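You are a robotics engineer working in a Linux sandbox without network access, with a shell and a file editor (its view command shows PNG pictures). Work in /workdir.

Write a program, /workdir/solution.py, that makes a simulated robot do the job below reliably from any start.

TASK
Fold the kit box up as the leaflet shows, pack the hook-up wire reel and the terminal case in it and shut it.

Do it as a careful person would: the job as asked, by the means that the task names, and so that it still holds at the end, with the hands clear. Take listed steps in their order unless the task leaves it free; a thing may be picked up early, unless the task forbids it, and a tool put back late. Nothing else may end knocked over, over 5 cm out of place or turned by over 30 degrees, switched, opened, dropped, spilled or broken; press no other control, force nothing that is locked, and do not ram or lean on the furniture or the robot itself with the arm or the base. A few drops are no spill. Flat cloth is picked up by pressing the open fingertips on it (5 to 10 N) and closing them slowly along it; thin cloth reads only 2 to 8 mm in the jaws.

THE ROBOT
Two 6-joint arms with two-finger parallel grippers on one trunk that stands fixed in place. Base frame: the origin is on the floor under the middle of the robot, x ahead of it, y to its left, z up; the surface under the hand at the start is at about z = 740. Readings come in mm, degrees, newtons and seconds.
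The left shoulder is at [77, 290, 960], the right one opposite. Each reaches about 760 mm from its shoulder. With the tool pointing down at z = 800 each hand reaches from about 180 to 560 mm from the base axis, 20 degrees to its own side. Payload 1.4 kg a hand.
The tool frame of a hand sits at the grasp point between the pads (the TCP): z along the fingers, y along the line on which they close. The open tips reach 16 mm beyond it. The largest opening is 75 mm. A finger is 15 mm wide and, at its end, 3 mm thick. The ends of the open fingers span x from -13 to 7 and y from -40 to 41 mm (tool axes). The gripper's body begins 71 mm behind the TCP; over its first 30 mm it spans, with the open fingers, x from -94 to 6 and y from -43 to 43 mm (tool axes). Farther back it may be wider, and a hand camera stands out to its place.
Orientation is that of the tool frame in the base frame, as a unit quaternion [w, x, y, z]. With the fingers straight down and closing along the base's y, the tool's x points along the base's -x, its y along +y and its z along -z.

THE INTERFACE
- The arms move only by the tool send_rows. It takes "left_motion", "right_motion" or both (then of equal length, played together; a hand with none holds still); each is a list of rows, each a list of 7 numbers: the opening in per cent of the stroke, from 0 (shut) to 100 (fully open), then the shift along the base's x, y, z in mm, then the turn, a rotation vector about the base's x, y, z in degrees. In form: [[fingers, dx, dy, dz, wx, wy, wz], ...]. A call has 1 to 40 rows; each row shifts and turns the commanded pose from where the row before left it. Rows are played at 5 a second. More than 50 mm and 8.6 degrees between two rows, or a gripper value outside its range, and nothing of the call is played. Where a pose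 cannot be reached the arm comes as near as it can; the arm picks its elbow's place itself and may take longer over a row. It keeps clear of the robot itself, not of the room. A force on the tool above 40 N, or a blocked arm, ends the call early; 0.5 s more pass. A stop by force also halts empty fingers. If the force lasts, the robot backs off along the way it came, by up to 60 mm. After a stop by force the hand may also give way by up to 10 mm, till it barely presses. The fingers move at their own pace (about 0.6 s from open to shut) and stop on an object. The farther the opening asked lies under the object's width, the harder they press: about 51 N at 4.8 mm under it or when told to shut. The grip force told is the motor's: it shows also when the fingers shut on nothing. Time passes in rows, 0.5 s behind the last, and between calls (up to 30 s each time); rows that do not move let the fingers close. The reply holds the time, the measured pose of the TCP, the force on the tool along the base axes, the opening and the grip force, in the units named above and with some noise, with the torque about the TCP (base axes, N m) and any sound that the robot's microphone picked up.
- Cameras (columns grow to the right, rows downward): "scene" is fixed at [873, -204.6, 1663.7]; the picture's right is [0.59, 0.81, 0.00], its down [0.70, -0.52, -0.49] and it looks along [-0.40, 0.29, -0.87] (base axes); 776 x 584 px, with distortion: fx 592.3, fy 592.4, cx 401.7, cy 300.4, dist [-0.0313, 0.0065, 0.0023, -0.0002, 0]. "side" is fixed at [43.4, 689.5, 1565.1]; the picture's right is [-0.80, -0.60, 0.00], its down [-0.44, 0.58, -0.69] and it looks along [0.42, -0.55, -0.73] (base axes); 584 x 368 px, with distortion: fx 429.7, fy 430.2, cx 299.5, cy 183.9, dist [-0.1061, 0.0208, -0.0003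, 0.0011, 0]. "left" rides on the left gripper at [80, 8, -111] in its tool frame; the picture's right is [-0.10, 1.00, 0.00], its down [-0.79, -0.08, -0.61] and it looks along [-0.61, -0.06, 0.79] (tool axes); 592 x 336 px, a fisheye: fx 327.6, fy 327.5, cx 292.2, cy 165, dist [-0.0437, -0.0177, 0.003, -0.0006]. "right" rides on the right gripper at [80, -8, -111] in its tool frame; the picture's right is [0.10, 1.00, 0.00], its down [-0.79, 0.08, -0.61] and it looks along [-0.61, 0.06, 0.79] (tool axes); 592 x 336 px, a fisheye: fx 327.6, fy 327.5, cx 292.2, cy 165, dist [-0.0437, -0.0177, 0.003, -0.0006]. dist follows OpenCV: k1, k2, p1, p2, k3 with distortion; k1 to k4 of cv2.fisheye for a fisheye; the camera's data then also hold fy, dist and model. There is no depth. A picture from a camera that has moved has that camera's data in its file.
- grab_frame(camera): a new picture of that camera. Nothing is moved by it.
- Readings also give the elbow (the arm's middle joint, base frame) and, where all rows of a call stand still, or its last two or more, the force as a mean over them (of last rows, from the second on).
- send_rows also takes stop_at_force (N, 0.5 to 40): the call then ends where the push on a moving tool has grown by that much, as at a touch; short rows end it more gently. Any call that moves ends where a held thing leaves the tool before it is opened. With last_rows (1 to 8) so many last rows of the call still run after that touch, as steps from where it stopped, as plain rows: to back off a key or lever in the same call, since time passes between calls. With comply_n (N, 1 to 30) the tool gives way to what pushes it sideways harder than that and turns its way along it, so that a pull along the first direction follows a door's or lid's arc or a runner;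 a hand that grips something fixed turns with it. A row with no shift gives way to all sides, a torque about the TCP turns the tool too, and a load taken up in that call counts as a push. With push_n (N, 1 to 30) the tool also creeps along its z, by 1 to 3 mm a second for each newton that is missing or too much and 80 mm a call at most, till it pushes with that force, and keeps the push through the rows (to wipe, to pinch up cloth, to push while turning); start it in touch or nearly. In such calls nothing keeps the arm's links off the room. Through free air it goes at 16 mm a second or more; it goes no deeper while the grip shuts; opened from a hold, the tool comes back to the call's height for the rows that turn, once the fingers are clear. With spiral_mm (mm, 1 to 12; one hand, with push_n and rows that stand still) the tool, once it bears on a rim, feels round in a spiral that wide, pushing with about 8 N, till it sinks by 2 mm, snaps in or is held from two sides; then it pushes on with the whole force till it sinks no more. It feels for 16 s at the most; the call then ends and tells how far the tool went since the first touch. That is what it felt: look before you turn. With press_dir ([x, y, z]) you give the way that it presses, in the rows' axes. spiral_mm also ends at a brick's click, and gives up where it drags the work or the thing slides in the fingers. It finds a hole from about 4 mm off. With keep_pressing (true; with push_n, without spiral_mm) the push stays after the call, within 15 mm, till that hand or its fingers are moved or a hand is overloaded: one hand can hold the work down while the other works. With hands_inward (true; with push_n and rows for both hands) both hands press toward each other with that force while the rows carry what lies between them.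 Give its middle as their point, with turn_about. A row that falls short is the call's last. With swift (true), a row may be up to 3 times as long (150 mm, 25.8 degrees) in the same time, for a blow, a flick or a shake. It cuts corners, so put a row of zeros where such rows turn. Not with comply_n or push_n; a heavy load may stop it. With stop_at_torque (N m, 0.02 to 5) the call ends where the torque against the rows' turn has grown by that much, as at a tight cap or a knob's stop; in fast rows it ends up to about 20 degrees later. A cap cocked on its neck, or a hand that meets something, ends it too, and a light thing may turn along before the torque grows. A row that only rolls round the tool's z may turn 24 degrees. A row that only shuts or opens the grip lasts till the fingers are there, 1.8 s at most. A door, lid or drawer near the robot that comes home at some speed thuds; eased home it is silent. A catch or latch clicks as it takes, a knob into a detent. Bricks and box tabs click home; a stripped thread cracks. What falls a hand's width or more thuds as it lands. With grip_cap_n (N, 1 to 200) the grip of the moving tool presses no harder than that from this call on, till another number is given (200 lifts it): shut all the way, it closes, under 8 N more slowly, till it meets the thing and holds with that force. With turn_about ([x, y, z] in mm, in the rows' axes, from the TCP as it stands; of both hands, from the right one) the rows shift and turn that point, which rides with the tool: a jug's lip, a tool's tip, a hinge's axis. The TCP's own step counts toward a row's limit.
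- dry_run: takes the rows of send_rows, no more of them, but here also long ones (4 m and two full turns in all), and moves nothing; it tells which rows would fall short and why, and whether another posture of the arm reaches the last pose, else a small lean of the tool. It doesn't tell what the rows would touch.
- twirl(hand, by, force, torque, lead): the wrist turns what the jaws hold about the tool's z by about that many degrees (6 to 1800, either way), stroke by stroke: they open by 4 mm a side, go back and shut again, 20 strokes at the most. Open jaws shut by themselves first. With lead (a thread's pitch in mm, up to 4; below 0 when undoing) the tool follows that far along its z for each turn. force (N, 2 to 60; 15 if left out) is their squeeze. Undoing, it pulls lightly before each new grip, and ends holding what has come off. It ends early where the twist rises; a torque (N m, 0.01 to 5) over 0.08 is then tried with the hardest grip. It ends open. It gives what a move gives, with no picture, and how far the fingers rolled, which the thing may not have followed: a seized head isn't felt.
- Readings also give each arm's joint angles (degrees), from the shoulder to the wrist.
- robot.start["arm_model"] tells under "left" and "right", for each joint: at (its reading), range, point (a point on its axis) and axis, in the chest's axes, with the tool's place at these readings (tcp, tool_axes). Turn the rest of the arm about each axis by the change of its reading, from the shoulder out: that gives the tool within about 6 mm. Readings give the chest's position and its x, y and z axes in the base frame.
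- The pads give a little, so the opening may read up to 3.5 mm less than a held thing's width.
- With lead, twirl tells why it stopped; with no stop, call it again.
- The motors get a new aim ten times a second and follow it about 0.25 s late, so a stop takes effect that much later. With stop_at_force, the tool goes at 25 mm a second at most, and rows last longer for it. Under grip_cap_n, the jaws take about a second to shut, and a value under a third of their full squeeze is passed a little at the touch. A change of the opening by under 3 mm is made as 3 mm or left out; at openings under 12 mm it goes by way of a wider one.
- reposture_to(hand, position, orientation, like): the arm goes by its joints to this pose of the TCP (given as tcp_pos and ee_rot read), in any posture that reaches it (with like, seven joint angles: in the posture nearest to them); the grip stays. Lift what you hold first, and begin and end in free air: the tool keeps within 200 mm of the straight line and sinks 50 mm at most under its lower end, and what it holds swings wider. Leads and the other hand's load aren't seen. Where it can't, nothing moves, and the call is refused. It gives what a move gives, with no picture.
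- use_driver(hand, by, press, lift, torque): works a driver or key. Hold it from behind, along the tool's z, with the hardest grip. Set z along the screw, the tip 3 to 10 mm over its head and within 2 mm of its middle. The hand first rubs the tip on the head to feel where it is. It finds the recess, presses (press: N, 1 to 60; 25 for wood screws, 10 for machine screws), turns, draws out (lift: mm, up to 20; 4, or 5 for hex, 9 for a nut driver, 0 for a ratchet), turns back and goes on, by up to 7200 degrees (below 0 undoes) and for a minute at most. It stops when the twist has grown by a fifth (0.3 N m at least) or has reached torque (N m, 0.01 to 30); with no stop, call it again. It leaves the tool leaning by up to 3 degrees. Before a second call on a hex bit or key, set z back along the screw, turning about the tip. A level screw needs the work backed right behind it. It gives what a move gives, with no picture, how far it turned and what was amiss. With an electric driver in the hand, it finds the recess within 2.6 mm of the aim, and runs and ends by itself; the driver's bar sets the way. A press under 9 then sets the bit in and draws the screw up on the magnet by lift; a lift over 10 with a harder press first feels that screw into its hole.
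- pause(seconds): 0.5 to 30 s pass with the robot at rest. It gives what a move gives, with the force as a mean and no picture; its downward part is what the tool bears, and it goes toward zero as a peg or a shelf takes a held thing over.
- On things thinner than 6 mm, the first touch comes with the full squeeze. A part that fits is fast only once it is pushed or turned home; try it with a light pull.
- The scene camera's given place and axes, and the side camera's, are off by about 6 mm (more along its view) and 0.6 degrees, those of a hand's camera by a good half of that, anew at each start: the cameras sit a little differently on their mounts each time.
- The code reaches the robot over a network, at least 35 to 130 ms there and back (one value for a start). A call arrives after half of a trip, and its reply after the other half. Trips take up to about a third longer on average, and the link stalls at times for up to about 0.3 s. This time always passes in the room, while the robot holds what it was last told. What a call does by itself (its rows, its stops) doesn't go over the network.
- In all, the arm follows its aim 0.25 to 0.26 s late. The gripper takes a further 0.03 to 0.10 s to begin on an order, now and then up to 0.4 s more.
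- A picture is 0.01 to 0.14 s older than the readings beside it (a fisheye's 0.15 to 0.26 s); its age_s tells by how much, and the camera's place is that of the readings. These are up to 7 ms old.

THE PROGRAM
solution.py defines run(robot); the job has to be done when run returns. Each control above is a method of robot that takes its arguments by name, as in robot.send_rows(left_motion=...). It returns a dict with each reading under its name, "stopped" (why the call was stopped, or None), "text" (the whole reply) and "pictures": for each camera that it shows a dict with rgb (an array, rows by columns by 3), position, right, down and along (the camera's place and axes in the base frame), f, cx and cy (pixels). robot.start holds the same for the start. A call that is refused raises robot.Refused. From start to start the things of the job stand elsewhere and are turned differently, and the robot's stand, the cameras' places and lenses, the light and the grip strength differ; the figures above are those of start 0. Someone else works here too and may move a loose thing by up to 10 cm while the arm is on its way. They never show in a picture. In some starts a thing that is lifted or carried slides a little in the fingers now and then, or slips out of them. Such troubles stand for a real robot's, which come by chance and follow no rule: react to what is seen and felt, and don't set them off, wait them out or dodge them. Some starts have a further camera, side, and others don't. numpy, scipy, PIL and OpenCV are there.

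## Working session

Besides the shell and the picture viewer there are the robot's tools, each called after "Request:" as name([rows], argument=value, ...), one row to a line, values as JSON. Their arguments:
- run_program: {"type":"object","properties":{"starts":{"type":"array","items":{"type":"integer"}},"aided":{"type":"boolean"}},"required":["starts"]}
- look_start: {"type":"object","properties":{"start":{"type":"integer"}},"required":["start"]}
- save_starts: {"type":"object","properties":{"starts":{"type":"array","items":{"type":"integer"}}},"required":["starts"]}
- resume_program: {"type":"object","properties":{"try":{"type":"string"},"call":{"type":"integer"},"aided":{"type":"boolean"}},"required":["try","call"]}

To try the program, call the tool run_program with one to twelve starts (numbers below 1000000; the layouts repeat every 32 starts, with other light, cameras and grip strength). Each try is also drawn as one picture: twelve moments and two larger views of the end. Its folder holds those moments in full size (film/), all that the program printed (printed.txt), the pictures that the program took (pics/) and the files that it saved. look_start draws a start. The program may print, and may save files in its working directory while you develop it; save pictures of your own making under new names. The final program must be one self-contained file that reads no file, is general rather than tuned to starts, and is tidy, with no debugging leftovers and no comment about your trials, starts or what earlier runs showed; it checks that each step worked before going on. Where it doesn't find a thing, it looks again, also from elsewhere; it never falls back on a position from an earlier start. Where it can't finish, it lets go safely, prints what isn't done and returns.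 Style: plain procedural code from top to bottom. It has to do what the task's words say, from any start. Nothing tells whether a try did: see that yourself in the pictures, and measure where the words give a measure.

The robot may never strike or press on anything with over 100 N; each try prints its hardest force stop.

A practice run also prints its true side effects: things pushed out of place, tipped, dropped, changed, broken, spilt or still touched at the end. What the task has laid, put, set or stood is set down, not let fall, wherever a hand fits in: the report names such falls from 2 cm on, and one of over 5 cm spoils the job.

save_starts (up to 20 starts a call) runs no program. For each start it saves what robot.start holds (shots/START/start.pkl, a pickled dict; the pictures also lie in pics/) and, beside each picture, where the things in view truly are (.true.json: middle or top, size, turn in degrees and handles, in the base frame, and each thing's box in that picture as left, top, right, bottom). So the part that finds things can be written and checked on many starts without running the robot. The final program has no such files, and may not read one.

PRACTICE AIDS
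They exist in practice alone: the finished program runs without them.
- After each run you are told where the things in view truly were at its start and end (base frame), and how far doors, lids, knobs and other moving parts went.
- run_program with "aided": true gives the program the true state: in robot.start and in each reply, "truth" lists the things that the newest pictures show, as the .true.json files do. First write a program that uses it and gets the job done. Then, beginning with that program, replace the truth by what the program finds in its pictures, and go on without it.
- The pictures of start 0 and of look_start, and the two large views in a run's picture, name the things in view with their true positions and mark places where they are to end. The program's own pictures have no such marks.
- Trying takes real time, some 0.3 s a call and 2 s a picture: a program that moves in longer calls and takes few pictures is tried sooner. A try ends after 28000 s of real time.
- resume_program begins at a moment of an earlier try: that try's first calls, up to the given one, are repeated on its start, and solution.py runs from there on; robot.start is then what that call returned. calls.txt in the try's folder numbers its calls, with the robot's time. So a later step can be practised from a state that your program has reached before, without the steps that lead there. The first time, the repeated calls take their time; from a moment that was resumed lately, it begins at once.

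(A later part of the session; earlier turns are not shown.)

```bash
cd /workdir && head -c 29000 task.py
```

```text
from core import *

REEL, CASE = "hook-up wire reel", "terminal case"


def part(side, name):
    return f"{NAME[side]} {name}"


def lean(out=0, back=0, roll=0):
    """Tool axes for the left hand: its top leans out to its own side and back toward the robot,
    and its body is rolled toward the other hand."""
    return rx(-out) @ ry(-back) @ rz(-roll) @ DOWN


def corner_drop(R, width=0):
    """How far the lowest corner of the fingertips lies under their middle."""
    return 5.5 * abs(R[2, 0]) + (width / 2 + 3) * abs(R[2, 1])


def park(h):
    return way(vec(280, 300, 930), DOWN, 75, side=h, frame=ROOM)


def raised(h, mm):
    p, R, width, _ = here(h)
    return p + [0, 0, mm], R, width, np.zeros(6)


def lift_off(h):
    move({h: [raised(h, 0), raised(h, 90)]})
    resync(h)


def check(holds, trouble):
    if not holds:
        raise Setback(trouble)


def check_pinch(h):
    check(1 < width_of(h) < 5, f"the {NAME[h]} hand has no hold of the card")


def withdraw():
    """Sets down what the hands hold, lets go, and takes them up and clear."""
    paths = {}
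    for h in NAME:
        (p, R), width, idle = true_pose(h, read_joints(h)), S.arm[h].width, np.zeros(6)
        holds = width_of(h) > width + 1
        p, free = p - [0, 0, S.aloft * holds], 75 if width_of(h) > 6 else 24 if holds else width
        out = p + 45 * np.maximum(-R[:, 2], [-1, -1, 0.3])
        paths[h] = [(p, R, width, idle), (p, R, free, idle), (out, R, free, idle), (vec(*out[:2], max(out[2], 900)), R, free, idle)]
    S.aloft = 0
    for stage in zip(*paths.values()):
        with suppress(Setback):
            move({h: [goal] for h, goal in zip(NAME, stage)}, speed=12, rest=2)
    for h in NAME:
        resync(h)
    move({h: [park(h)] for h in NAME}, spin=8, grip_cap_n=200)


def bench(x, rightmost=-75):
    """The box's place at a distance x: as near the middle as the clutter on the table leaves room for box and hands."""
    ys = np.arange(rightmost, 31, 5)
    u, v = S.clutter[:, 0] - x, S.clutter[:, 1] - ys[:, None]
    in_the_way = (u < 300) & (v > -290) & (v < np.interp(u, [140, 160, 250, 270], [180, 140, 140, 100]))
    return vec(x, ys[np.argmin(in_the_way.sum(1) + abs(ys + 15) / 10)], 0)


# ---------------------------------------------------------------- looking round

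LOOKOUTS = ((280, 300, 930), (260, 130, 980)), ((370, 400, 950), (400, 130, 980))


def look_round(spots):
    """Pictures of the table from both hands."""
    cams = []
    for spot in spots:
        move({h: [way(vec(*spot), DOWN, 75, side=h, frame=ROOM)] for h in NAME}, speed=35, spin=8, rest=1)
        cams += [picture(h) for h in NAME]
    return cams


def view_box(unsure=None):
    """Looks at the whole box with both hands; unsure names creases, and the angles that they may have."""
    frame = vec(*np.clip(S.x[BOX][:2], (385, -50), (450, 30)), TABLE), np.eye(3)
    R = lean(out=10, back=25 + 0.15 * np.clip(S.x[BOX][0] - frame[0][0], -120, 80))
    move({h: [way(vec(-95, 115, 175), R, 75, side=h, frame=frame)] for h in NAME}, spin=8, rest=1)
    doubt_box(6, 3)
    for h in NAME:
        resync(h)
    first = RIGHT if unsure and ("right" in unsure[0][0]) != ("wing" in unsure[0][0]) else LEFT
    look(first, WIDE, unsure, least=0.25)
    look(-first, WIDE)


def seek_box():
    for spots in LOOKOUTS:
        pose, score = max((search(cam, box_marks(), vec(420, 0, 0), (180, 270, 60), (18, 18, 7.5)) for cam in look_round(spots)),
                          key=lambda found: found[1])
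        if score > 0.4:
            S.x[BOX] = pose
            doubt_box(30, 10)
            return
    raise GiveUp("the box isn't to be seen")


def find_blank():
    seek_box()
    look(LEFT, WIDE)
    look(RIGHT, WIDE)


def survey():
    """Sees the blank from several sides with each hand, to learn where the hands really are."""
    frame = vec(*np.clip(S.x[BOX][:2], (380, -25), (410, 0)), TABLE), np.eye(3)
    for h in NAME:
        move({-h: [park(-h)], h: [way(vec(0, 0, 150), lean(back=10), 75, side=h, frame=frame)]}, speed=35, rest=1)
        find_fingertips(look(h, WIDE))
        for p, R in (((-30, 40, 90), lean(20, 0, 80)), ((20, 0, 70), lean(8, 25, -20)), ((-40, 0, 70), lean(25, 10, 30))):
            move({h: [way(vec(*p), R, 75, side=h, frame=frame)]}, speed=35, spin=8, rest=1)
            find_fingertips(look(h))
    move({h: [park(h)] for h in NAME}, speed=35)


# ---------------------------------------------------------------- the reel and the case

def ring(radius):
    around = np.arange(0, 360, 20)
    return np.c_[radius * cos(around), radius * sin(around), np.full(len(around), 18)]


def frame_of(u, v):
    points = grid((-u, u, u / 2), (-v, v, v / 3), (18, 18, 1))
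    return points[(abs(points[:, 0]) > u - 1) | (abs(points[:, 1]) > v - 1)]


MARKS = {REEL: [(ring(22.5), "white", 1), (ring(29.5), "white", -1), (ring(22.5), "red", -2)],
         CASE: [(frame_of(13.5, 22.5), "white", 0.5), (frame_of(18, 27), "red", 0.5), (frame_of(18, 27), "white", -0.3)]}
THICKNESS = {REEL: 52, CASE: 40}


def seek_item(name, cams, middle, span):
    """Where an item lies (x, y, turn), or None."""
    pose, score = max((search(cam, MARKS[name], vec(*middle[:2], 0), (*span, 90 * (name == CASE)), (4, 4, 12)) for cam in cams),
                      key=lambda found: found[1])
    return vec(*pose[:2], (pose[2] + 90) % 180 - 90) if score > 0.5 else None


def find_items(names=(REEL, CASE)):
    """Looks round for items, and gives the pictures."""
    cams = []
    for spots in LOOKOUTS:
        cams += look_round(spots)
        S.item.update({name: seek_item(name, cams, (390, 0), (180, 520)) for name in names})
        if all(S.item[name] is not None for name in names):
            return cams
    raise GiveUp(f"the {' or the '.join(names)} isn't to be seen")


def map_table():
    """Finds the items, and notes the other spots of the table that no picture shows as free."""
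    spots = grid((450, 760, 10), (-380, 220, 10), (TABLE, TABLE, 1))
    free = np.max([seen_at(cam, cam["table"] + cam["card"], spots[None])[0] for cam in find_items()], 0) > 0.4
    for pose in S.item.values():
        free |= np.linalg.norm(spots[:, :2] - pose[:2], axis=1) < 60
    S.clutter = spots[~free]
    note(f"{S.item} clutter {len(S.clutter)} bench {bench(345)} {bench(448)}")


def over_item(h, pose, width, height, down=0):
    """A waypoint with the jaws across an item's short side."""
    return way(vec(0, 0, 5.5 + height), lean(out=12, roll=90), width, (0, 0, -down), side=h, frame=(vec(*pose[:2], TABLE), rz(pose[2])))


def handy(h, pose, free):
    """An item's pose with the turn that suits the wrist: any turn if that is free, else its own or the opposite one."""
    bearing = np.arctan2(h * pose[1] - 290, pose[0] - 77) / RAD
    return vec(*pose[:2], h * (max(0, bearing + 35) if free else (h * pose[2] - bearing + 15) % 180 + bearing - 15))


def pick(h, name):
    """Goes down on an item step by step, following it if it moves; takes it and lifts it a little."""
    pose, S.item[name] = S.item[name], None
    move({-h: [park(-h)], h: [over_item(h, handy(h, pose, True), 75, 120)]}, speed=35, spin=8, rest=1)
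    heights = [120, 65, 30, 0]
    for _ in range(8):
        seen = seek_item(name, [picture(h)], pose, (120, 120))
        check(seen is not None, f"the {name} isn't where it was")
        if np.linalg.norm((seen - pose)[:2]) < 0.15 * heights[0] + 2:
            heights.pop(0)
        pose = handy(h, seen, name == REEL)
        note(f"{name} {pose} {heights}")
        move({h: [over_item(h, pose, 75, heights[0])]}, speed=25 if heights[0] else 8, spin=8, rest=1)
        if not heights[0]:
            break
    move({h: [over_item(h, pose, THICKNESS[name] - 12, heights[0])]}, rest=4)
    check_held(h, name)
    move({h: [over_item(h, pose, THICKNESS[name] - 12, 15)]}, speed=10, carrying=True)


def check_held(h, name):
    check(abs(width_of(h) - THICKNESS[name] + 2) < 5, f"the {name} isn't in the hand")


def put(h, name, pose, floor, height):
    """Carries the held item at a height to a pose, and sets it down."""
    grip, S.aloft = THICKNESS[name] - 12, height - floor
    move({h: [raised(h, height - 15), over_item(h, pose, grip, height)]}, spin=8, carrying=True)
    check_held(h, name)
    S.aloft = 0
    move({h: [over_item(h, pose, grip, floor + 10)]}, speed=12, carrying=True)
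    move({h: [over_item(h, pose, grip, floor), over_item(h, pose, grip, floor, 2)]}, speed=4, rest=1, carrying=True)
    move({h: [over_item(h, pose, THICKNESS[name] + 16, floor, 1)]}, rest=2)
    move({h: [over_item(h, pose, THICKNESS[name] + 16, 40), over_item(h, pose, 75, 110)]}, speed=18, rest=1)
    S.item[name] = seek_item(name, [picture(h)], pose, (60, 60))
    check(S.item[name] is not None, f"the {name} isn't where it was put")


def hand_for(name):
    if S.item[name] is None:
        find_items([name])
    return LEFT if S.item[name][1] > S.x[BOX][1] else RIGHT


def clear_item(name):
    """Moves an item out of the way of the blank and the hands."""
    h = hand_for(name)
    aside = max(h * bench(345)[1], h * bench(448)[1], h * S.x[BOX][1] - 15) + 235
    if h * S.item[name][1] < aside - 10 or S.item[name][0] > 345:
        pick(h, name)
        put(h, name, handy(h, vec(300, h * (aside + 15)), True), 0, 30)
        move({h: [park(h)]}, speed=35, spin=8)


def in_box(name):
    return rz(-S.x[BOX][2])[:2, :2] @ (S.item[name] - S.x[BOX])[:2]


def packed(name):
    """Whether an item lies in the box, clear of where the wings and the flap come down."""
    return np.all(abs(in_box(name) - [5, 0]) < [28, 43])


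def pack(name, other):
    h = hand_for(name)
    if not packed(name):
        half = -np.sign(in_box(other)[1]) if packed(other) else h
        pick(h, name)
        origin, B = box_frame()
        put(h, name, vec(*(origin + B @ vec(0, 31 * half, 0))[:2], S.x[BOX][2]), 3, 64)
        note(f"packed {in_box(name)}")
    check(packed(name), f"the {name} doesn't lie in its place")


# ---------------------------------------------------------------- the tray

def centre_blank():
    """Slides the blank under two fingertips to where both hands reach all of it."""
    def finger(h, spot, height, force=(0, 0, 0)):
        away = spot - S.arm[h].points[0]
        R = turn(unit([away[1], -away[0], 0]) * np.interp(np.linalg.norm(away[:2]), [300, 500], [8, 26])) @ DOWN
        return way(spot + [0, 0, height + corner_drop(R)], R, 0, force, frame=ROOM)

    for _ in range(16):
        (origin, B), off = box_frame(), bench(345) - S.x[BOX]
        if np.linalg.norm(off[:2]) < 7 and abs(off[2]) < 4:
            return
        grips = {h: vec(np.clip(385 - origin[0], -35, 30), 85 * h, 3) for h in NAME}
        spots = {h: origin + B @ g for h, g in grips.items()}
        off *= min(1, 35 / max(np.linalg.norm([*off[:2], 0] + (rz(off[2]) - np.eye(3)) @ B @ g) for g in grips.values()))
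        shifts = {h: [*off[:2], 0] + (rz(off[2]) - np.eye(3)) @ B @ g for h, g in grips.items()}
        ends = {h: spots[h] + shifts[h] * (1.25 + 8 / (np.linalg.norm(shifts[h]) + 2)) for h in NAME}
        pull = {h: 3.5 * shifts[h] / (np.linalg.norm(shifts[h]) + 2) - [0, 0, 6] for h in NAME}
        move({h: [finger(h, spots[h], 60), finger(h, spots[h], 10)] for h in NAME})
        move({h: [finger(h, spots[h], 0), finger(h, spots[h], 0, pull[h]), finger(h, ends[h], 0, pull[h]),
                  finger(h, ends[h], 0)] for h in NAME}, speed=6)
        move({h: [finger(h, ends[h], 90)] for h in NAME}, rest=1)
        S.x[BOX] += off
        doubt_box(8, 3)
        look(LEFT, WIDE)
        look(RIGHT)
    raise Setback("the blank doesn't slide into reach")


def press_base(h, force, spot=(3, 16)):
    """Holds the base down with the shut fingertips."""
    R = lean(out=28, back=10)
    spot = vec(*spot, 3 + corner_drop(R))
    move({h: [way(spot + [0, 0, 80], R, 0, side=h), way(spot + [0, 0, 10], R, 0, side=h)]})
    move({h: [way(spot, R, 0, side=h), way(spot, R, 0, (0, 0, -force), side=h)]}, speed=5)


def set_after(angle):
    """The angle that a crease springs back to from a fold this far."""
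    return 0.55 * (angle - 10)


def on_side(angle, r):
    """A point on the left side's outer face, and the directions along it and across it."""
    radial, normal = vec(0, cos(angle), sin(angle)), vec(0, -sin(angle), cos(angle))
    return vec(0, 81.5, 1.5) + r * radial - 1.5 * normal, radial, normal


def prise_side(h, press):
    """Lifts a flat side by the friction of one pad on its edge, till its crease takes a set."""
    R, start = lean(out=8), max(0, fold(part(h, "side")))
    low = on_side(start, 48)[0][2]

    def pad(angle, push=0, lift=0, gap=0, height=0):
        point, radial, normal = on_side(angle, 48)
        return way(point + [0, gap, height - low], R, 55, lift * normal - push * radial, 1, side=h)

    move({h: [pad(start, gap=7, height=60), pad(start, gap=7, height=14)]}, rest=1)
    look(h)
    move({h: [pad(start, gap=7, height=4), pad(start, 0, -5, gap=7)]}, speed=4, ramp=2.5, rest=1)
    low -= np.clip(lag(h)[2], -4, 2)
    move({h: [pad(start, 0, -2, gap=7), pad(start, 2, -2), pad(start, 4.5, -2)]}, speed=3, ramp=1.5, rest=2)
    note(f"in {low:.1f}", h)
    move({h: [pad(start, 4.5, -8), pad(start, press, -6), pad(start, press)]}, ramp=2.5, rest=1)
    note("seated", h)
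    reached = start / 0.55 + 10
    for stages in ([(start + 7, 2), (start + 14, 4)], [(start + 21, 6)], [(start + 28, 6)], [(38, 5)]):
        if h * lag(h)[1] < -15:
            break
        move({h: [pad(angle, press, lift) for angle, lift in stages]}, speed=5, rest=1)
        note(f"prise {stages[-1]}", h)
        if h * lag(h)[1] > -15:
            reached = max(reached, stages[-1][0] + lag(h)[2] / (48 * RAD))
    probe("prised")
    back = set_after(reached)
    move({h: [pad((back + reached) / 2, 3.8), pad(back + 3, gap=12, height=3)]}, speed=5)
    expect(part(h, "side"), back, 3)
    move({h: [pad(back, gap=12, height=30)]}, rest=1)
    look(h, WIDE)


def bend_side(h, goal, hold=0):
    """Bends a side that stands clear of the table over to an angle, suiting the push to how far the finger trails."""
    R, start = lean(out=25), fold(part(h, "side"))
    depth = min(16, (on_side(start, 48)[0][2] - 3.5) / cos(25))

    def pad(angle, force, push=0, gap=0, height=0):
        point, radial, normal = on_side(angle, 48)
        point = point - depth * (vec(0, sin(25), cos(25)) if angle < 65 else radial)
        force *= np.interp(angle, [55, 70], [1 - depth / 48, 1])
        return way(point + [0, gap, height], R, 35, force * normal - radial * np.interp(angle, [10, 30, 60], [push, push / 2, 0]), 1, side=h)

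    move({h: [pad(start, 0, gap=12, height=12)]}, speed=12)
    move({h: [pad(start, 0, gap=12), pad(start, 0), pad(start, 0, 4.5)]}, speed=4, ramp=2, rest=1)
    note("under", h)
    angle, force, yields = start, 162 / (48 - depth), max(0, start) / 0.55 + 10
    for end in [a for a in (100, 125) if start + 10 < a < goal] + [goal]:
        arc = np.linspace(angle, end, int((end - angle) / 10) + 2)[1:]
        move({h: [pad(a, force * min(1, (a - start) / (yields - start)), 4.5) for a in arc]}, speed=7, rest=1)
        trail = -lag(h) @ box_frame()[1].T @ unit(here(h)[3][:3])
        note(f"swing {end:.0f} force {force:.1f} trail {trail:.1f}", h)
        check(abs(trail) < 15, "the finger has lost the side")
        angle, force = end, max(0.3, force + 0.1 * trail)
    if hold:
        move({h: [pad(goal, hold)]}, ramp=2)
        S.robot.pause(seconds=7)
    probe("over")
    back = set_after(goal) * (1.16 if hold else 1)
    move({h: [pad(a, 180 / (48 - depth) * (a - back) / (goal - back)) for a in np.linspace(goal, back, 5)[1:]] + [pad(back - 8, 0, gap=12)]}, speed=12)
    expect(part(h, "side"), back, 5)


def view_side(h):
    move({h: [raised(h, 30), way(vec(0, 110, 90), lean(out=35, roll=80), 75, side=h)]}, spin=8, rest=1)
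    doubt_box(2, 1)
    look(h, WIDE)


PRESS = 10


def fold_side(h):
    name = part(h, "side")
    S.unsure = [name], range(0, 110, 15)
    move({h: [way(vec(0, 130, 110), lean(out=8), 40, side=h)]})
    press_base(-h, 18)
    for _ in range(4):
        if fold(name) < 9.5:
            prise_side(h, PRESS)
    check(fold(name) >= 9.5, f"the {name} doesn't come off the table")
    if fold(name) < 22:
        bend_side(h, 60)
        look(h, WIDE)
    bend_side(h, 142, hold=11)
    for ear in ("front ear", "back ear"):
        expect(part(h, ear), -8, 3)
    view_side(h)
    lift_off(-h)
    check(fold(name) > 81, f"the {name} doesn't stay up")


def bulge(R, normal, rise):
    """How far the shut fingers stand out from their tips' middle toward a wall that reaches up by rise."""
    corners = np.array([[x, y, 0] for x in (-5.5, 5.5) for y in (-3, 3)]) @ R.T
    edges = np.array([[-0.76, 0, -1], [-0.76, 0, -1], [0, -0.28, -1], [0, 0.28, -1]]) @ R.T
    return (np.r_[corners, corners + edges * (rise - corners[:, 2:]) / edges[:, 2:]] @ normal).max()


def push_ear(h, end, name):
    """Swings the ear at the front (end=-1) or back (end=1) of a side inward.

    The finger begins low on the ear, where it doesn't tip the side over."""
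    start = fold(name)

    def tip(angle, force, gap=0, height=0):
        R = lean(out=np.interp(angle, [40, 130], [30, 10]), back=np.interp(angle, [20, 80], [12, 33] if end < 0 else [15, 0]),
                 roll=15 * (end > 0))
        radial, normal = vec(end * cos(angle), -sin(angle), 0), vec(-end * sin(angle), -cos(angle), 0)
        z = np.interp(angle, [0, 30, 70, 100], [9, 15, 26, 29] if end < 0 else [9, 13, 19, 22])
        point = vec(63.3 * end, 82, z + height) + 45 * radial - (1.5 + bulge(R, normal, 45 - z) + gap) * normal
        return way(point, R, 0, force * (normal + radial * np.interp(angle, [90, 120], [0, 0.6])), side=h)

    move({h: [tip(start, 0, 15, 60), tip(start, 0, 15, 10), tip(start, 0, 10)]}, speed=15, spin=8)
    move({h: [tip(a, 2 if a < 30 else 1.2) for a in (10, 25, 40, 50, 65, 75, 90, 100, 110, 120, 130, 140, 147 - 3 * end) if a > start]}, speed=7, rest=1)
    S.robot.pause(seconds=6)
    probe("held")
    move({h: [tip(a, 0) for a in (125, 103, 86)] + [tip(86, 0, 6, 50)]}, speed=12)
    expect(name, 88, 5)


def right_side(h):
    """Stands a side upright again that its ears have drawn outward."""
    R = lean(out=30, back=12)
    move({h: [way(vec(-15, 110, 80), R, 0, side=h), way(vec(-15, 110, 36), R, 0, side=h)]}, speed=15, spin=8)
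    move({h: [way(vec(-15, 85, 36), R, 0, (0, -2.5, 0), side=h)]}, speed=7, rest=1)
    move({h: [way(vec(-15, 105, 40), R, 0, side=h)]}, speed=10)


def fold_ear(h, end):
    name = part(h, "front ear" if end < 0 else "back ear")
    S.unsure = [name], range(0, 110, 15)
    move({h: [way(vec(0, 130, 110), lean(out=27), 0, side=h)]})
    press_base(-h, 14)
    push_ear(h, end, name)
    right_side(h)
    view_side(h)
    lift_off(-h)
    check(fold(name) > 80, f"the {name} doesn't stay in")


def shift_tray(x, rightmost=-75):
    """Takes the tray by one side and sets it down at a distance x."""
    h, out, to = RIGHT, 90 - fold("right side"), bench(x, rightmost)
    u, back = (-25, 18) if fold("back wall") > 30 else (0, 10)

    def jaws(width, height=0):
        return way(vec(u, 81.5 + (20 + height) * sin(out), 20 + height), lean(out=out, back=back), width, side=h)

    move({-h: [park(-h)], h: [jaws(26, 100)]}, spin=8)
    move({h: [jaws(26, 50)]}, rest=1)
    look(h)
    move({h: [jaws(26)]}, speed=10)
    move({h: [jaws(0)]}, rest=4)
    check_pinch(h)
    lifted = jaws(0, 3)
    S.x[BOX] = to
    move({h: [lifted, jaws(0, 3), jaws(0)]}, speed=8, rest=1, carrying=True)
    move({h: [jaws(26), jaws(26), jaws(26, 10), jaws(26, 100)]}, rest=1)
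    doubt_box(3, 2)
    look(h, WIDE)
    check(np.all(abs(S.x[BOX] - to) < [15, 15, 7]), "the tray isn't in its place")


def tip_tray():
    """Tips the tray forward by one side, so that the table starts the front wall's fold."""
    h, out = RIGHT, 90 - fold("right side")
    S.unsure = ["front wall"], (0, 10, 20, 35)
    grip, crease = vec(-42, 81.5 + 14 * sin(out), 14), vec(-66.6, 81.5, 1.5)

    def tipped(angle, width=0, force=0, torque=0, height=0):
        Q = ry(-angle)
        lever, F = Q @ (grip - crease), vec(0, 0, -force)
        return way(crease + lever + [0, height * sin(out), height], Q @ ry(12) @ lean(out=out), width, F,
                   torque=np.cross(-lever / 1000, F) - [0, torque, 0], side=h)

    move({-h: [park(-h)], h: [tipped(0, 26, height=110)]}, spin=8)
    move({h: [tipped(0, 26, height=50)]}, rest=1)
    look(h)
    move({h: [tipped(0, 26)]}, speed=10)
    move({h: [tipped(0)]}, rest=4)
    check_pinch(h)
    move({h: [tipped(0, 0, 10)] + [tipped(a, 0, 10, 0.3) for a in (10, 18, 25, 38, 45)]}, spin=4, rest=1)
    probe("tipped")
    check_pinch(h)
    move({h: [tipped(a, 0, 3) for a in np.linspace(45, 0, 7)] + [tipped(0, height=3)]}, spin=5)
    S.x[BOX] = bench(448)
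    move({h: [tipped(0, height=3), tipped(0)]}, speed=6, rest=1)
    move({h: [tipped(0, 26), tipped(0, 26), tipped(0, 26, height=10), way(vec(-50, 70, 120), lean(out=15, back=10), 75, side=h)]}, rest=1)
    expect("front wall", 20, 2)
    doubt_box(4, 2)
    look(h, WIDE)
    check(fold("front wall") > 12, "the front wall doesn't stand off the table")


ACROSS = lean(out=27, roll=90)
FRONT = ["front wall", "wall top", "inner wall"]


def on_inner(wall, top, inner, r):
    """A point on the inner wall's outer face, and the direction into that face."""
    slopes = np.cumsum([wall, top, inner])
    normal = vec(sin(slopes[2]), 0, cos(slopes[2]))
    return vec(-66.6 - cos(slopes) @ [48, 6.9, r], 22, 1.5 + sin(slopes) @ [48, 6.9, r]) - 1.5 * normal, normal


def roll_front():
    """Raises the front wall, rolls its top over the ears and squeezes the inner wall against it."""
    h, start = LEFT, [fold(name) for name in FRONT]

    def tip(wall, top, inner, force, width=52, gap=0, height=0):
        slope = wall + top + inner
        tilt = np.interp(slope, [20, 60, 170, 240], [14, 22, 18, 3])
        point, normal = on_inner(wall, top, inner, 30)
        if slope < 85:
            point = on_inner(wall, top, inner, 44.5)[0] + 14.5 * vec(sin(tilt - 17), 0, -cos(tilt - 17))
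        radial = vec(-normal[2], 0, normal[0])
        point = point + [-np.interp(slope, [160, 200], [3, 0]) - gap, 0, height + 2 * (slope > 130)]
        return way(point, ry(-tilt) @ ACROSS, width, force * (normal - radial * np.interp(slope, [20, 65], [1.1, 0])), 1, side=h)

    def jaws(width, z=14, down=0):
        return way(vec(-68.5 + max(width, 11) / 2, 22, z), lean(out=20, roll=90), width, (0, 0, -down), side=h)

    move({h: [way(vec(-120, 60, 120), ACROSS, 14, side=h)]}, spin=8)
    press_base(-h, 19, (13, 24))
    move({h: [tip(*start, 0, 14, gap=8, height=60), tip(*start, 0, 14, gap=8)]}, speed=15)
    for stages in ([(*start, 0, 14), (30, 4, 4, 1.3, 14), (45, 8, 8, 2.3, 14), (60, 8, 8, 2.3, 14), (75, 8, 8, 2.4, 14), (88, 8, 8, 2.7, 26)],
                   [(90, 15, 10, 4.2, 38), (90, 35, 12, 4.2)], [(90, 52, 15, 4.2, 52, 3), (90, 68, 19, 4.2, 52, 3)]):
        move({h: [tip(*np.maximum(stage[:3], start), *stage[3:]) for stage in stages]}, speed=5, rest=1)
        probe(str(stages[-1]))
    for back in (0, 12, -2, 18, 0, 18, 0):
        move({h: [tip(90, 88, 18, 5, gap=back)]}, speed=4, rest=1)
        probe(f"back {back}")
        if lag(h)[2] < 6:
            break
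    move({h: [tip(90, 93, 30, 4.5, 48), tip(90, 93, 50, 4.5, 40)]}, speed=5, rest=1)
    probe("down")
    lift_off(-h)
    move({-h: [park(-h)]})
    move({h: [jaws(38, 24, 2), jaws(36, 14, 2)]}, speed=4, spin=4, rest=1)
    probe("deep")
    move({h: [jaws(24, down=2), jaws(16, down=2), jaws(0)]}, speed=2, rest=4)
    move({h: [jaws(0)]}, rest=4, grip_cap_n=18)
    probe("squeezed")
    check(6 < width_of(h) < 14, "the inner wall hasn't come down inside")
    for name, angle in (("front wall", 90), ("wall top", 80), ("inner wall", 100), ("left side", 89), ("right side", 89),
                        ("left front ear", 90), ("right front ear", 90)):
        expect(name, angle, 3)
    for down in (17, 21, 25, 28):
        move({h: [jaws(0, down=down)]}, ramp=3, rest=2)
        probe(f"down {down}")
        if S.clicks >= 2:
            break
    move({h: [jaws(0, 10)]}, rest=2, grip_cap_n=200)
    move({h: [jaws(30, 10)]}, rest=2)
    move({h: [jaws(30, 110)]}, rest=1)
    resync(h)


def press_front(v):
    """Presses on the wall top with the width of the fingertips across it; tells whether it bore them."""
    h = RIGHT

    def tip(z, down=0):
        return way(vec(-62.5, v, z), lean(out=15, back=3), 0, (0, 0, -down), side=h)

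    move({h: [tip(110)], -h: [park(-h)]}, spin=8, rest=1)
    doubt_box(6, 3)
    look(h, WIDE)
    move({h: [tip(65)]})
    move({h: [tip(53), tip(52, 20)]}, speed=4, rest=3)
    probe("pressed")
    note("pressed", h)
    borne = lag(h)[2] > -12
    move({h: [tip(52), tip(110)]}, rest=1)
    return borne


def lock_front():
    """Rolls the front wall and presses its top till both tabs of the inner wall have clicked into their slots."""
    S.unsure = FRONT, ((20, 0, 0), (45, 0, 0), (48, 25, 5), (48, 50, 10), (48, 50, 35), (48, 50, 60), (88, 90, 50), (90, 85, 95))
    if not S.clicks or fold("wall top") + fold("inner wall") < 140:
        S.clicks = 0
        roll_front()
    check(any(press_front(v) and S.clicks >= 2 for v in (0, -40, 40)), "the inner wall hasn't gone home")
    for name in FRONT:
        expect(name, 90, 1)
    view_box()


# ---------------------------------------------------------------- the lid

BACK = ["back wall", "lid"]
WALL, LID = 50, 46


def on_lid(h, name, spot, R, wall, lid, tab, width, force=(0, 0, 0), bend=0, tilt=0, off=0, finger=0):
    """A waypoint that rides on the lid, a wing or the flap; spot is given on the flat blank's left half, R for the upright lid."""
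    k, angles = PARTS.index(name), np.zeros(len(PARTS))
    angles[[k, PARTS.index("back wall"), PARTS.index("lid")]] = tab, wall, lid
    Rs, ts = panel_frames(angles)
    R = Rs[k] @ ry(90) @ R
    return way(ts[k] + Rs[k] @ spot - off * R[:, 2], R, width, force, finger, bend * Rs[k] @ CREASE_AXIS[k] - [0, tilt, 0], side=h)


def on_wing(h, wall, lid, wing, width, **load):
    return on_lid(h, "left lid wing", vec(198, 102, 0), lean(out=44, roll=90), wall, lid, wing, width, **load)


def over_edge(h, v, depth, spare, force=(0, 0, 0), wall=WALL):
    """The jaws over the lid's side edge: one fingertip by depth in front of the lid, the other by spare behind it."""
    return on_lid(h, "lid", vec(186.5, v, depth), lean(out=68, roll=90), wall, LID, 0, depth + spare, force, finger=-1)


def pinch(h, jaws):
    """Takes hold of the card's edge; jaws gives the waypoint for an opening and a distance off."""
    move({h: [jaws(50, 75)]}, spin=8)
    move({h: [jaws(50, 0)]}, speed=12)
    move({h: [jaws(0, 0)]}, rest=4)
    probe("pinched")
    check_pinch(h)


def let_go(*hands):
    """Opens the jaws and draws them back along the fingers."""
    poses = {h: here(h)[:2] for h in hands}
    move({h: [(p - off * R[:, 2], R, 30, np.zeros(6)) for off in (0, 0, 0, 60)] for h, (p, R) in poses.items()}, speed=15)


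def braced(h, path, **options):
    """Moves a hand while the other stays where it is and bears the reaction."""
    p, R, width, _ = here(-h)
    move({h: path, -h: [(p, R, width, -np.r_[load[:3], load[3:] + np.cross((at - p) / 1000, load[:3])]) for at, _, _, load in path]}, **options)


def view_lid(unsure=None):
    for name in BACK:
        expect(name, fold(name), 4)
    view_box(unsure)


def raise_back():
    """The left hand holds the tray by a side; the right one reaches under the lid, swings it up and keeps hold of a wing."""
    h, start = RIGHT, fold("back wall")

    def holder(width, height=0, down=0):
        return way(vec(-28, 81.5, 24 + height), lean(back=20), width, (0, 0, -down), side=-h)

    def hook(wall, push, off=0, height=0):
        slope = wall + 3 * push
        R = rz(np.interp(slope, [0, 45, 90], [30, 20, 0])) @ lean(out=np.interp(slope, [0, 45, 90], [120, 85, 45]), roll=90)
        p, *rest = on_lid(h, "left lid wing", vec(200, 117, -1.5), R, wall, 3 * push, 2 * push, 45, push * vec(-sin(slope), 0, cos(slope)),
                          off=off - 18, finger=1)
        return (p + [0, 0, height], *rest)

    move({h: [park(h)], -h: [holder(26, 100)]}, spin=8)
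    move({-h: [holder(26, 45)]}, rest=1)
    look(-h)
    move({-h: [holder(26)]}, speed=10)
    move({-h: [holder(0)]}, rest=4)
    check_pinch(-h)
    lifted, flat = holder(0, 15), start < 12
    S.x[BOX], S.aloft = bench(375, -55), 45 if flat else 12
    move({-h: [lifted, holder(0, S.aloft + 3)]}, speed=10, rest=1, carrying=True)
    probe("lifted")
    if flat:
        move({h: [hook(0, 0, off=40, height=110), hook(0, 0, off=40, height=40)]}, spin=8)
        move({h: [hook(0, 0, off=35, height=18), hook(0, 0, off=10, height=26), hook(0, 0, height=36)]
```

```bash
cd /workdir && tail -c +29001 task.py; echo ------; cat dev.py
```

```text
}, speed=10, rest=1)
        probe("under")
        move({h: [hook(5, 1.5, height=26), hook(14, 2.6)], -h: [holder(0, 26), holder(0)]}, speed=6)
    else:
        move({-h: [holder(0)], h: [hook(start - 5, 0, off=45, height=60)]}, speed=10, spin=8)
        move({h: [hook(start - 5, 0, off=45), hook(start - 5, 0)]}, speed=10)
    S.aloft = 0
    move({-h: [holder(0, down=10)]}, rest=1)
    move({h: [hook(wall, 2) for wall in (31, 38, 45, 56, 63, 70, 76, 81, 86) if wall > start]}, speed=12, rest=1)
    probe("up")
    move({h: [on_wing(h, 89, 2, 0, 10, finger=1, force=(-2, 0, 0)), on_wing(h, 90, 2, 0, 0, force=(-1, 0, -2))]}, speed=4, rest=4)
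    probe("pinched")
    check_pinch(h)
    move({-h: [holder(0), holder(26), holder(26), holder(26, 10), way(vec(-50, 130, 150), lean(out=15, back=15), 50, side=-h)]}, rest=1)
    expect("back wall", 88, 3)
    expect("lid", 2, 3)
    doubt_box(3, 2)
    look(-h, WIDE)


def crease_lid():
    """Raises the back wall and bends the lid forward by both wings, so that it will stand upright."""
    S.unsure = BACK, ((0, 0), (15, 0), (30, 0), (45, 0), (45, 22), (45, 45))
    if fold("lid") < 35:
        raise_back()
        move({LEFT: [way(vec(40, 190, 190), lean(out=38, roll=90), 50)]}, spin=8)
        pinch(LEFT, lambda width, off: on_wing(LEFT, 88, 2, 0, width, off=off))
        move({h: [on_wing(h, wall, lid, 0, 0, force=(0.3, 0, -3.5), tilt=0.1) for wall, lid in ((80, 15), (70, 35), (64, 55), (58, 76))]
              for h in NAME}, speed=10, spin=5, rest=1)
        probe("creased")
        S.robot.pause(seconds=6)
        move({h: [on_wing(h, wall, lid, 0, 0) for wall, lid in ((50, 60), (45, 45))] for h in NAME}, speed=10, spin=5, rest=1)
        let_go(LEFT, RIGHT)
        probe("let go")
        for name in BACK:
            expect(name, 44, 4)
        view_box()
    check(fold("back wall") > 33 and fold("lid") > 33, "the lid doesn't stand up")


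def hold_flap(h, spot, out):
    """Pinches the lid's flap and draws the box to its place; gives the waypoints of that hold."""
    def jaws(wall, lid, flap, width=0, **load):
        return on_lid(h, "lid flap", vec(*spot, 0), lean(out=out, roll=90), wall, lid, flap, width, **load)

    rest = [fold(name) for name in ("back wall", "lid", "lid flap")]
    pinch(h, lambda width, off: jaws(*rest, width, off=off))
    S.x[BOX] = bench(375, -55)
    move({h: [jaws(WALL, LID, rest[2])]}, speed=6, spin=3, rest=1)
    return jaws


def twist_wing(h, start):
    """Pinches a wing and twists it over as far as the fingers allow."""
    pinch(h, lambda width, off: on_wing(h, WALL, LID, start, width, off=off))
    braced(h, [on_wing(h, WALL, LID, a, 0, bend=0.16) for a in np.linspace(start, 126, 10)[1:]], rest=1)
    probe("twisted")
    S.robot.pause(seconds=6)
    braced(h, [on_wing(h, WALL, LID, a, 0) for a in (111, 93, 75)])
    let_go(h)


def squeeze_wing(h, depth):
    """Sweeps a wing into the jaws and squeezes it toward the lid, so far that it will spring back to a right angle."""
    move({h: [over_edge(h, 135, 27, 16), over_edge(h, 102, 27, 16)]}, spin=8, rest=1)
    probe("regrip")
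    braced(h, [over_edge(h, v, 27, spare, (back, -push, 0))
               for v, spare, push, back in ((88, 16, 0.5, 0), (78, 16, 2, 0), (68, 12, 3, 0.5), (54, 4, 3, 1))], speed=5, rest=1)
    probe("swept")
    braced(h, [over_edge(h, 50, 20, 1.5, (0, -1, 0)), over_edge(h, 48, depth, 1.5)], speed=3, rest=4, grip_cap_n=15)
    probe(f"squeezed {S.reply[NAME[h] + '_gripper_force']}")
    check(width_of(h) < 21, "the wing hasn't gone into the jaws")


def unclamp(h):
    """Lets the wing spring back with the fingertip on its face, where it can't catch the wing's edge."""
    move({h: [over_edge(h, v, depth, 2) for v, depth in ((54, 14), (60, 17), (68, 22), (78, 24), (92, 24))]}, speed=4)
    move({h: [over_edge(h, 135, 24, 10)]}, rest=1, grip_cap_n=200)
    resync(h)


def fold_wing(h):
    name = part(h, "lid wing")
    S.unsure = [name], range(0, 110, 15)
    if fold(name) < 81:
        hold_flap(-h, (245, 45), 78)
        if fold(name) < 65:
            twist_wing(h, fold(name))
        squeeze_wing(h, 11.5)
        unclamp(h)
        let_go(-h)
        probe("let go")
        view_lid(([name], (75, 95)))
    check(fold(name) > 81, f"the {name} doesn't stay in")


def fold_flap():
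    """Leans the lid back and twists its flap forward; on the way back the box is set where it is to be packed and shut."""
    h = LEFT
    S.unsure = ["lid flap"], (0, 22, 45, 68)

    def swing(to, walls, angles, torque):
        start, paths = S.x[BOX].copy(), {h: [], -h: []}
        for t in np.linspace(0, 1, 8)[1:]:
            S.x[BOX], wall = start + (to - start) * t, np.interp(t, [0, 1], walls)
            prop = 12 * torque * vec(sin(wall + LID), 0, -cos(wall + LID))
            paths[h].append(jaws(wall, LID, np.interp(t, [0, 1], angles), bend=torque, force=prop))
            paths[-h].append(over_edge(-h, 48, 15, 1.5, -prop, wall))
        move(paths, spin=5, rest=1)

    if fold("lid flap") < 55:
        jaws = hold_flap(h, (250, 12), 40)
        squeeze_wing(-h, 15)
        swing(vec(320, -40, -3), (WALL, 8), (fold("lid flap"), 116), 0.22)
        probe("twisted")
        S.robot.pause(seconds=6)
        swing(bench(408, -25), (8, WALL), (116, 68), 0)
        probe("back")
        unclamp(-h)
        let_go(h)
        probe("let go")
        move({h: [jaws(WALL, LID, 20, 30, off=110)]}, spin=8)
        expect("lid flap", 66, 6)
        view_lid()
    check(fold("lid flap") > 52, "the lid's flap doesn't stay bent")


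def lid_point(wall, lid, flap, along, down=0):
    """A point on the outer face of the lid or, with down, of its flap; and the direction into that face."""
    slopes = np.cumsum([wall, lid, flap])
    slope = slopes[2] if down else slopes[1]
    normal = vec(-sin(slope), 0, cos(slope))
    return vec(66.6 + cos(slopes) @ [48, along, down], 0, 1.5 + sin(slopes) @ [48, along, down]) - 1.5 * normal, normal


def bracket(wall, lid, forward=0, down=0, along=46, gap=0, aside=0):
    """The open right hand with one finger behind the back wall and the other on the lid."""
    on_top, normal = lid_point(wall, lid, 0, along)
    rear, front = vec(72.1 + 42 * cos(wall), 20, 44 * sin(wall) - 2), on_top - 4.5 * normal + [0, 1, 0]
    y = unit(rear - front)
    z = unit([0, y[2], -y[1]])
    push, press = forward * vec(-1, -0.15, 0), down * normal
    return way((rear + front) / 2 + [gap, aside, 0], np.c_[np.cross(y, z), y, z], min(75, np.linalg.norm(rear - front)), push + press,
               torque=np.cross((rear - front) / 2000, push - press), side=RIGHT)


def lower_lid():
    """Stands the back wall up and lowers the lid half way, while the left hand keeps the box from sliding."""
    wall, lid = fold("back wall"), fold("lid")

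    def backstop(push=0, gap=0, height=0):
        return way(vec(-70.5 - gap, -10, 30 + height), ry(-43) @ lean(out=15, roll=90), 0, (push, 0, 0))

    move({LEFT: [backstop(gap=16, height=70), backstop(gap=12)],
          RIGHT: [way(vec(60, 170, 130), lean(out=50), 60, side=RIGHT), bracket(wall, lid, along=37, gap=20, aside=110)]}, spin=8)
    move({LEFT: [backstop()], RIGHT: [bracket(wall, lid, along=37, gap=14)]}, speed=15, rest=1)
    for stages in ([(wall, lid, 0, 0, 37), (58, lid, 1.3, 0, 37), (72, lid, 2, 0, 40)], [(82, lid, 2.6, 0, 44), (88, lid + 2, 3, 0, 46)],
                   [(87, 56, 2, 0.9, 54)], [(85, 66, 0.5, 1.2, 56)]):
        move({RIGHT: [bracket(*stage) for stage in stages], LEFT: [backstop(stage[2] + 0.4 * stage[3]) for stage in stages]}, speed=6, rest=1)
        probe(str(stages[-1]))
    check(lag(RIGHT)[2] < 11, "the wings don't go into the box")
    move({LEFT: [backstop(), backstop(gap=8)], RIGHT: [bracket(85, 66, 0, 1.2, 56)] * 2}, speed=4, rest=1)
    move({LEFT: [backstop(gap=18, height=25), way(vec(-105, 4, 75), ry(-15) @ lean(out=40, roll=90), 0)]}, spin=8, rest=1)
    expect("back wall", 87, 3)
    expect("lid", 66, 6)
    expect("lid flap", fold("lid flap"), 2)
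    doubt_box(3, 3)
    look(LEFT, WIDE)
    look(RIGHT)


def tuck_flap():
    """Presses the flap in behind the front wall and the lid down on it."""
    wall, lid, flap = fold("back wall"), fold("lid"), fold("lid flap")
    R, high = ry(-35) @ lean(out=30, roll=90), 157 - wall

    def press(flap, lid, force=0, gap=0):
        point, normal = lid_point(wall, lid, flap, 123, 25)
        down = np.interp(flap, [65, 95], [25, 12])
        return way(point - (3.5 + gap) * normal + [0, 8, 0], R, 0, force * vec(cos(down), -0.15, -sin(down)))

    move({LEFT: [press(flap, lid, gap=25), press(flap, lid, gap=8)]}, speed=10, spin=8, rest=1)
    for stages in ([(flap, lid, 0), (flap + 10, lid, 2)], [(90, high, 3.8)], [(104, high, 5.3)], [(104, high + 7, 5.3)]):
        move({LEFT: [press(*stage) for stage in stages],
              RIGHT: [bracket(85, angle, 0.8 * force, 1.2 + 0.3 * max(0, angle - high)) for _, angle, force in stages]}, speed=4, rest=1)
        probe(str(stages[-1]))
    move({LEFT: [press(100, high + 7), press(100, high + 7, gap=25)], RIGHT: [bracket(87, 80, 0, 5)] * 2}, speed=6, rest=1)
    probe("off")
    move({RIGHT: [bracket(89, 88, 0, 6)]}, speed=3, spin=2, rest=2)
    probe("pressed")
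    S.robot.pause(seconds=6)
    move({RIGHT: [bracket(89, 90), bracket(89, 80, gap=10)]}, rest=2)
    lift_off(RIGHT)
    for name in ("back wall", "lid", "lid flap", "left lid wing", "right lid wing", "left back ear", "right back ear"):
        expect(name, 90, 3)


def is_shut():
    return abs(fold("back wall") + fold("lid") - 180) < 8


def shut_lid():
    S.unsure = BACK + ["lid flap"], ((45, 46, 68), (50, 58, 68), (70, 50, 68), (85, 70, 80), (90, 90, 90))
    if is_shut():
        return
    view_lid()
    if np.any(abs(S.x[BOX] - bench(408, -25)) > [20, 25, 10]):
        shift_tray(408, -25)
    lower_lid()
    tuck_flap()
    view_box(S.unsure)
    check(is_shut(), "the lid doesn't stay shut")


def finish():
    move({h: [park(h)] for h in NAME}, spin=8)
    probe("end")


def attempt(tries, step, *args):
    """Carries out a step; after a setback it lets go, looks afresh and tries again."""
    S.unsure = None
    for again in range(tries):
        try:
            if again:
                withdraw()
                if again > 1:
                    seek_box()
                view_box(S.unsure)
            return step(*args)
        except Setback as trouble:
            setback(trouble)
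    raise GiveUp("it went wrong too often")


JOB = [(1, find_blank), (3, survey), (2, map_table), (4, clear_item, REEL), (4, clear_item, CASE), (3, centre_blank),
       (4, fold_side, LEFT), (4, fold_side, RIGHT), (3, fold_ear, RIGHT, 1), (3, fold_ear, LEFT, 1), (3, shift_tray, 425),
       (3, fold_ear, RIGHT, -1), (3, fold_ear, LEFT, -1), (3, tip_tray), (3, lock_front),
       (3, crease_lid), (3, fold_wing, LEFT), (3, fold_wing, RIGHT), (3, fold_flap),
       (4, pack, REEL, CASE), (4, pack, CASE, REEL), (3, shut_lid), (1, finish)]


def setback(trouble):
    print(trouble)


def probe(tag):
    pass


def note(*a):
    pass
------
"""dev harness: logging, checkpoints, truth"""
import pickle,os,sys,time,traceback,copy
import numpy as np, cv2
import core
from core import *
np.set_printoptions(precision=1,suppress=True,linewidth=250)
D=SimpleNamespace(n=0,truth={},tn={},cams=[],t0=time.time())
def say(*a):
    with open('out.txt','a') as f: print(*a,file=f)
class Proxy:
    def __init__(s,r): s.r=r; s.start=r.start; s.Refused=r.Refused
    def __getattr__(s,k):
        f=getattr(s.r,k)
        def g(**kw):
            r=f(**kw); D.n+=1
            for t in r.get('truth',[]) if k=='grab_frame' else []: D.truth[t['name']]=t; D.tn[t['name']]=D.n
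            if k!='grab_frame':
                extra=[l[:260] for l in r['text'].split('\n') if not l.startswith(('time','left_','right_','chest','left joints','right joints','stops so far'))]
                if extra: say(f'[{D.n}] !!',extra)
            return r
        return g
def short(p): return ''.join(w[0] for w in p.split())
def tangles(since=0):
    return {n[8:]:t['now'] for n,t in D.truth.items() if 'now' in t and D.tn[n]>=since}
def tbox():
    b=D.truth['kit box']; return np.array([*b['centre'][:2],b['yaw']+90])
def truth(*cams,tag=''):
    n0=D.n+1
    for c in cams or ('scene',): keep(core.picture(c),tag)
    b=D.truth.get('kit box',{})
    T={short(k):v for k,v in sorted(tangles(n0).items())}; T['box']=(*b.get('centre'),b.get('yaw',0)+90,b.get('tilt'))
    say(f'      T',' '.join(f'{k}={v}' for k,v in T.items() if np.abs(np.subtract(v,D.said.get(k,0))).max()>0.7)); D.said.update({k:v for k,v in T.items() if np.abs(np.subtract(v,D.said.get(k,0))).max()>0.7})
def keep(cam,tag):
    c={k:v for k,v in cam.items() if k not in('soft','rgb','table','card','white','red')}
    D.cams.append(dict(n=D.n,tag=tag,cam=c,x=S.x.copy(),P=S.P.copy(),slack={h:a.slack.copy() for h,a in S.arm.items()},ang=tangles(D.n),truth={k:v for k,v in D.truth.items() if D.tn[k]==D.n},reply={k:v for k,v in S.reply.items() if k not in('pictures','truth','text','arm_model')}))
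def show(tag,*hs):
    o=f'[{D.n}] {tag}'; c,B=box_frame()
    for h in hs:
        p,R=true_pose(h,read_joints(h))
        o+=f' {NAME[h][0]}: tip{B.T@(p-c)} lag{lag(h)} F{B.T@np.array(S.reply[NAME[h]+"_contact_force"])} w{width_of(h)}'
    say(o)
def use_truth(box=False):
    for p,a in tangles().items(): expect(p,a,0.5)
    if box:
        for i,v in enumerate(tbox()): believe(30+i,v,0.7)
def checkpoint(name):
    st={k:v for k,v in vars(S).items() if k not in('robot','reply')}
    st['reply']={k:v for k,v in S.reply.items() if k not in('pictures','truth')}
    pickle.dump((D.n,st,D.truth,D.tn),open(f'ck_{name}.pkl','wb')); say(f'== checkpoint {name} call {D.n} t={S.reply["time"]} cpu={time.process_time():.0f}')
def job_names(job): return [f.__name__+''.join({1:'L',-1:'R'}.get(a,str(a)[-4:]) if i==0 else {1:'b',-1:'f'}.get(a,'') for i,a in enumerate(args)) for _,f,*args in job]
def run_steps(robot,job,resume=None,stop=None):
    import task
    robot=Proxy(robot); names=job_names(job); first=0
    if resume is None and robot.start['time']>1:
        import glob
        for f in sorted(glob.glob('/workdir/runs/0[6-9]*/ck_*.pkl')+glob.glob('/workdir/runs/1*/ck_*.pkl'),key=os.path.getmtime):
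            n,st=pickle.load(open(f,'rb'))[:2]
            if abs(st['reply']['time']-robot.start['time'])<0.8 and max(np.abs(np.subtract(st['reply'][k],robot.start[k])).max() for k in('left_tcp_pos','right_tcp_pos'))<1: resume=(f.split('/')[-2],f.split('/')[-1][3:-4])
        say('resumed',resume)
    if resume:
        run,name=resume[:2]; D.n,st,D.truth,D.tn=pickle.load(open(f'/workdir/runs/{run}/ck_{name}.pkl','rb')); vars(S).update(st); S.robot=robot
        for k,v in dict(clicks=0,aloft=0,unsure=None).items(): vars(S).setdefault(k,v)
        first=names.index(resume[2]) if len(resume)>2 else names.index(name)+1
    else:
        set_up(robot)
        for t in robot.start.get('truth',[]): D.truth[t['name']]=t; D.tn[t['name']]=0
    try:
        for name,step in list(zip(names,job))[first:]:
            task.attempt(*step); checkpoint(name)
            if name==stop: break
    except Exception as e:
        say("FAILED",repr(e),[f"{f.name}:{f.lineno}" for f in traceback.extract_tb(e.__traceback__)][1:])
        if isinstance(e,GiveUp):
            try: task.withdraw()
            except Setback as e: say('withdraw failed',e)
    D.said.clear(); truth('scene')
    pickle.dump((D.cams,S.arm),open('cams.pkl','wb'))
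def draw(cam,eye,axes,angles,s=2):
    im=cv2.resize(cam['rgb'][...,::-1],None,fx=s,fy=s,interpolation=cv2.INTER_CUBIC)
    for p in edges_in_view(cam,eye,axes,angles).px: cv2.circle(im,tuple(np.int32((p+.5)*s*16-8)),18,(0,0,255),-1,shift=4)
    return im
def hook(task):
    """logs every look; with D.fix the true crease angles replace the seen ones"""
    def lk(h,*a,**kw):
        x0,P0=S.x.copy(),S.P.copy()
        try: cam=core.look(h,*a,**kw)
        finally: keep(D.last,'look'); D.cams[-1].update(x0=x0,P0=P0)
        T=tangles(D.n); sd=np.sqrt(np.diag(S.P))[FOLD]
        o=' '.join(f'{short(p)}={fold(p):.0f}~{sd[k]:.0f}/{T.get(p,"?")}' for k,p in enumerate(PARTS) if sd[k]>0.6 or abs(fold(p)-T.get(p,fold(p)))>1 or np.sqrt(np.diag(P0))[FOLD][k]>2)
        say(f'[{D.n}]   look {NAME[h][0]} {len(cam["matched"])}/{len(cam["expected"])} off{share_off_box(cam):.2f} box',S.x[BOX],'err',S.x[BOX]-tbox() if D.tn.get('kit box')==D.n else '',o)
        if D.fix:
            for p,a in T.items():
                if abs(fold(p)-a)>1: expect(p,a,0.5)
        return cam
    def probe(tag): show(tag,*[h for h in NAME if S.arm[h].wrench[2]>-13 and true_pose(h,S.arm[h].q)[0][2]<920]); truth('scene',tag=tag)
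    def pic(h):
        cam=core.picture(h); keep(cam,'pic'); say('      items',[(D.truth[k]['centre'],D.truth[k]['yaw']+90,D.truth[k]['tilt']) for k in (task.REEL,task.CASE) if D.tn.get(k)==D.n]); return cam
    def setback(e): say(f'[{D.n}] SETBACK',e,[f'{f.name}:{f.lineno}' for f in traceback.extract_tb(e.__traceback__)][1:]); truth('scene',tag='setback')
    task.setback=setback; task.picture=pic; task.look=lk; task.probe=probe; task.note=lambda t,*h: show('  '+t,*h)
_picture=core.picture
def _pic(h):
    D.last=_picture(h); return D.last
core.picture=_pic
D.fix=False; D.strict=True; D.said={}
```

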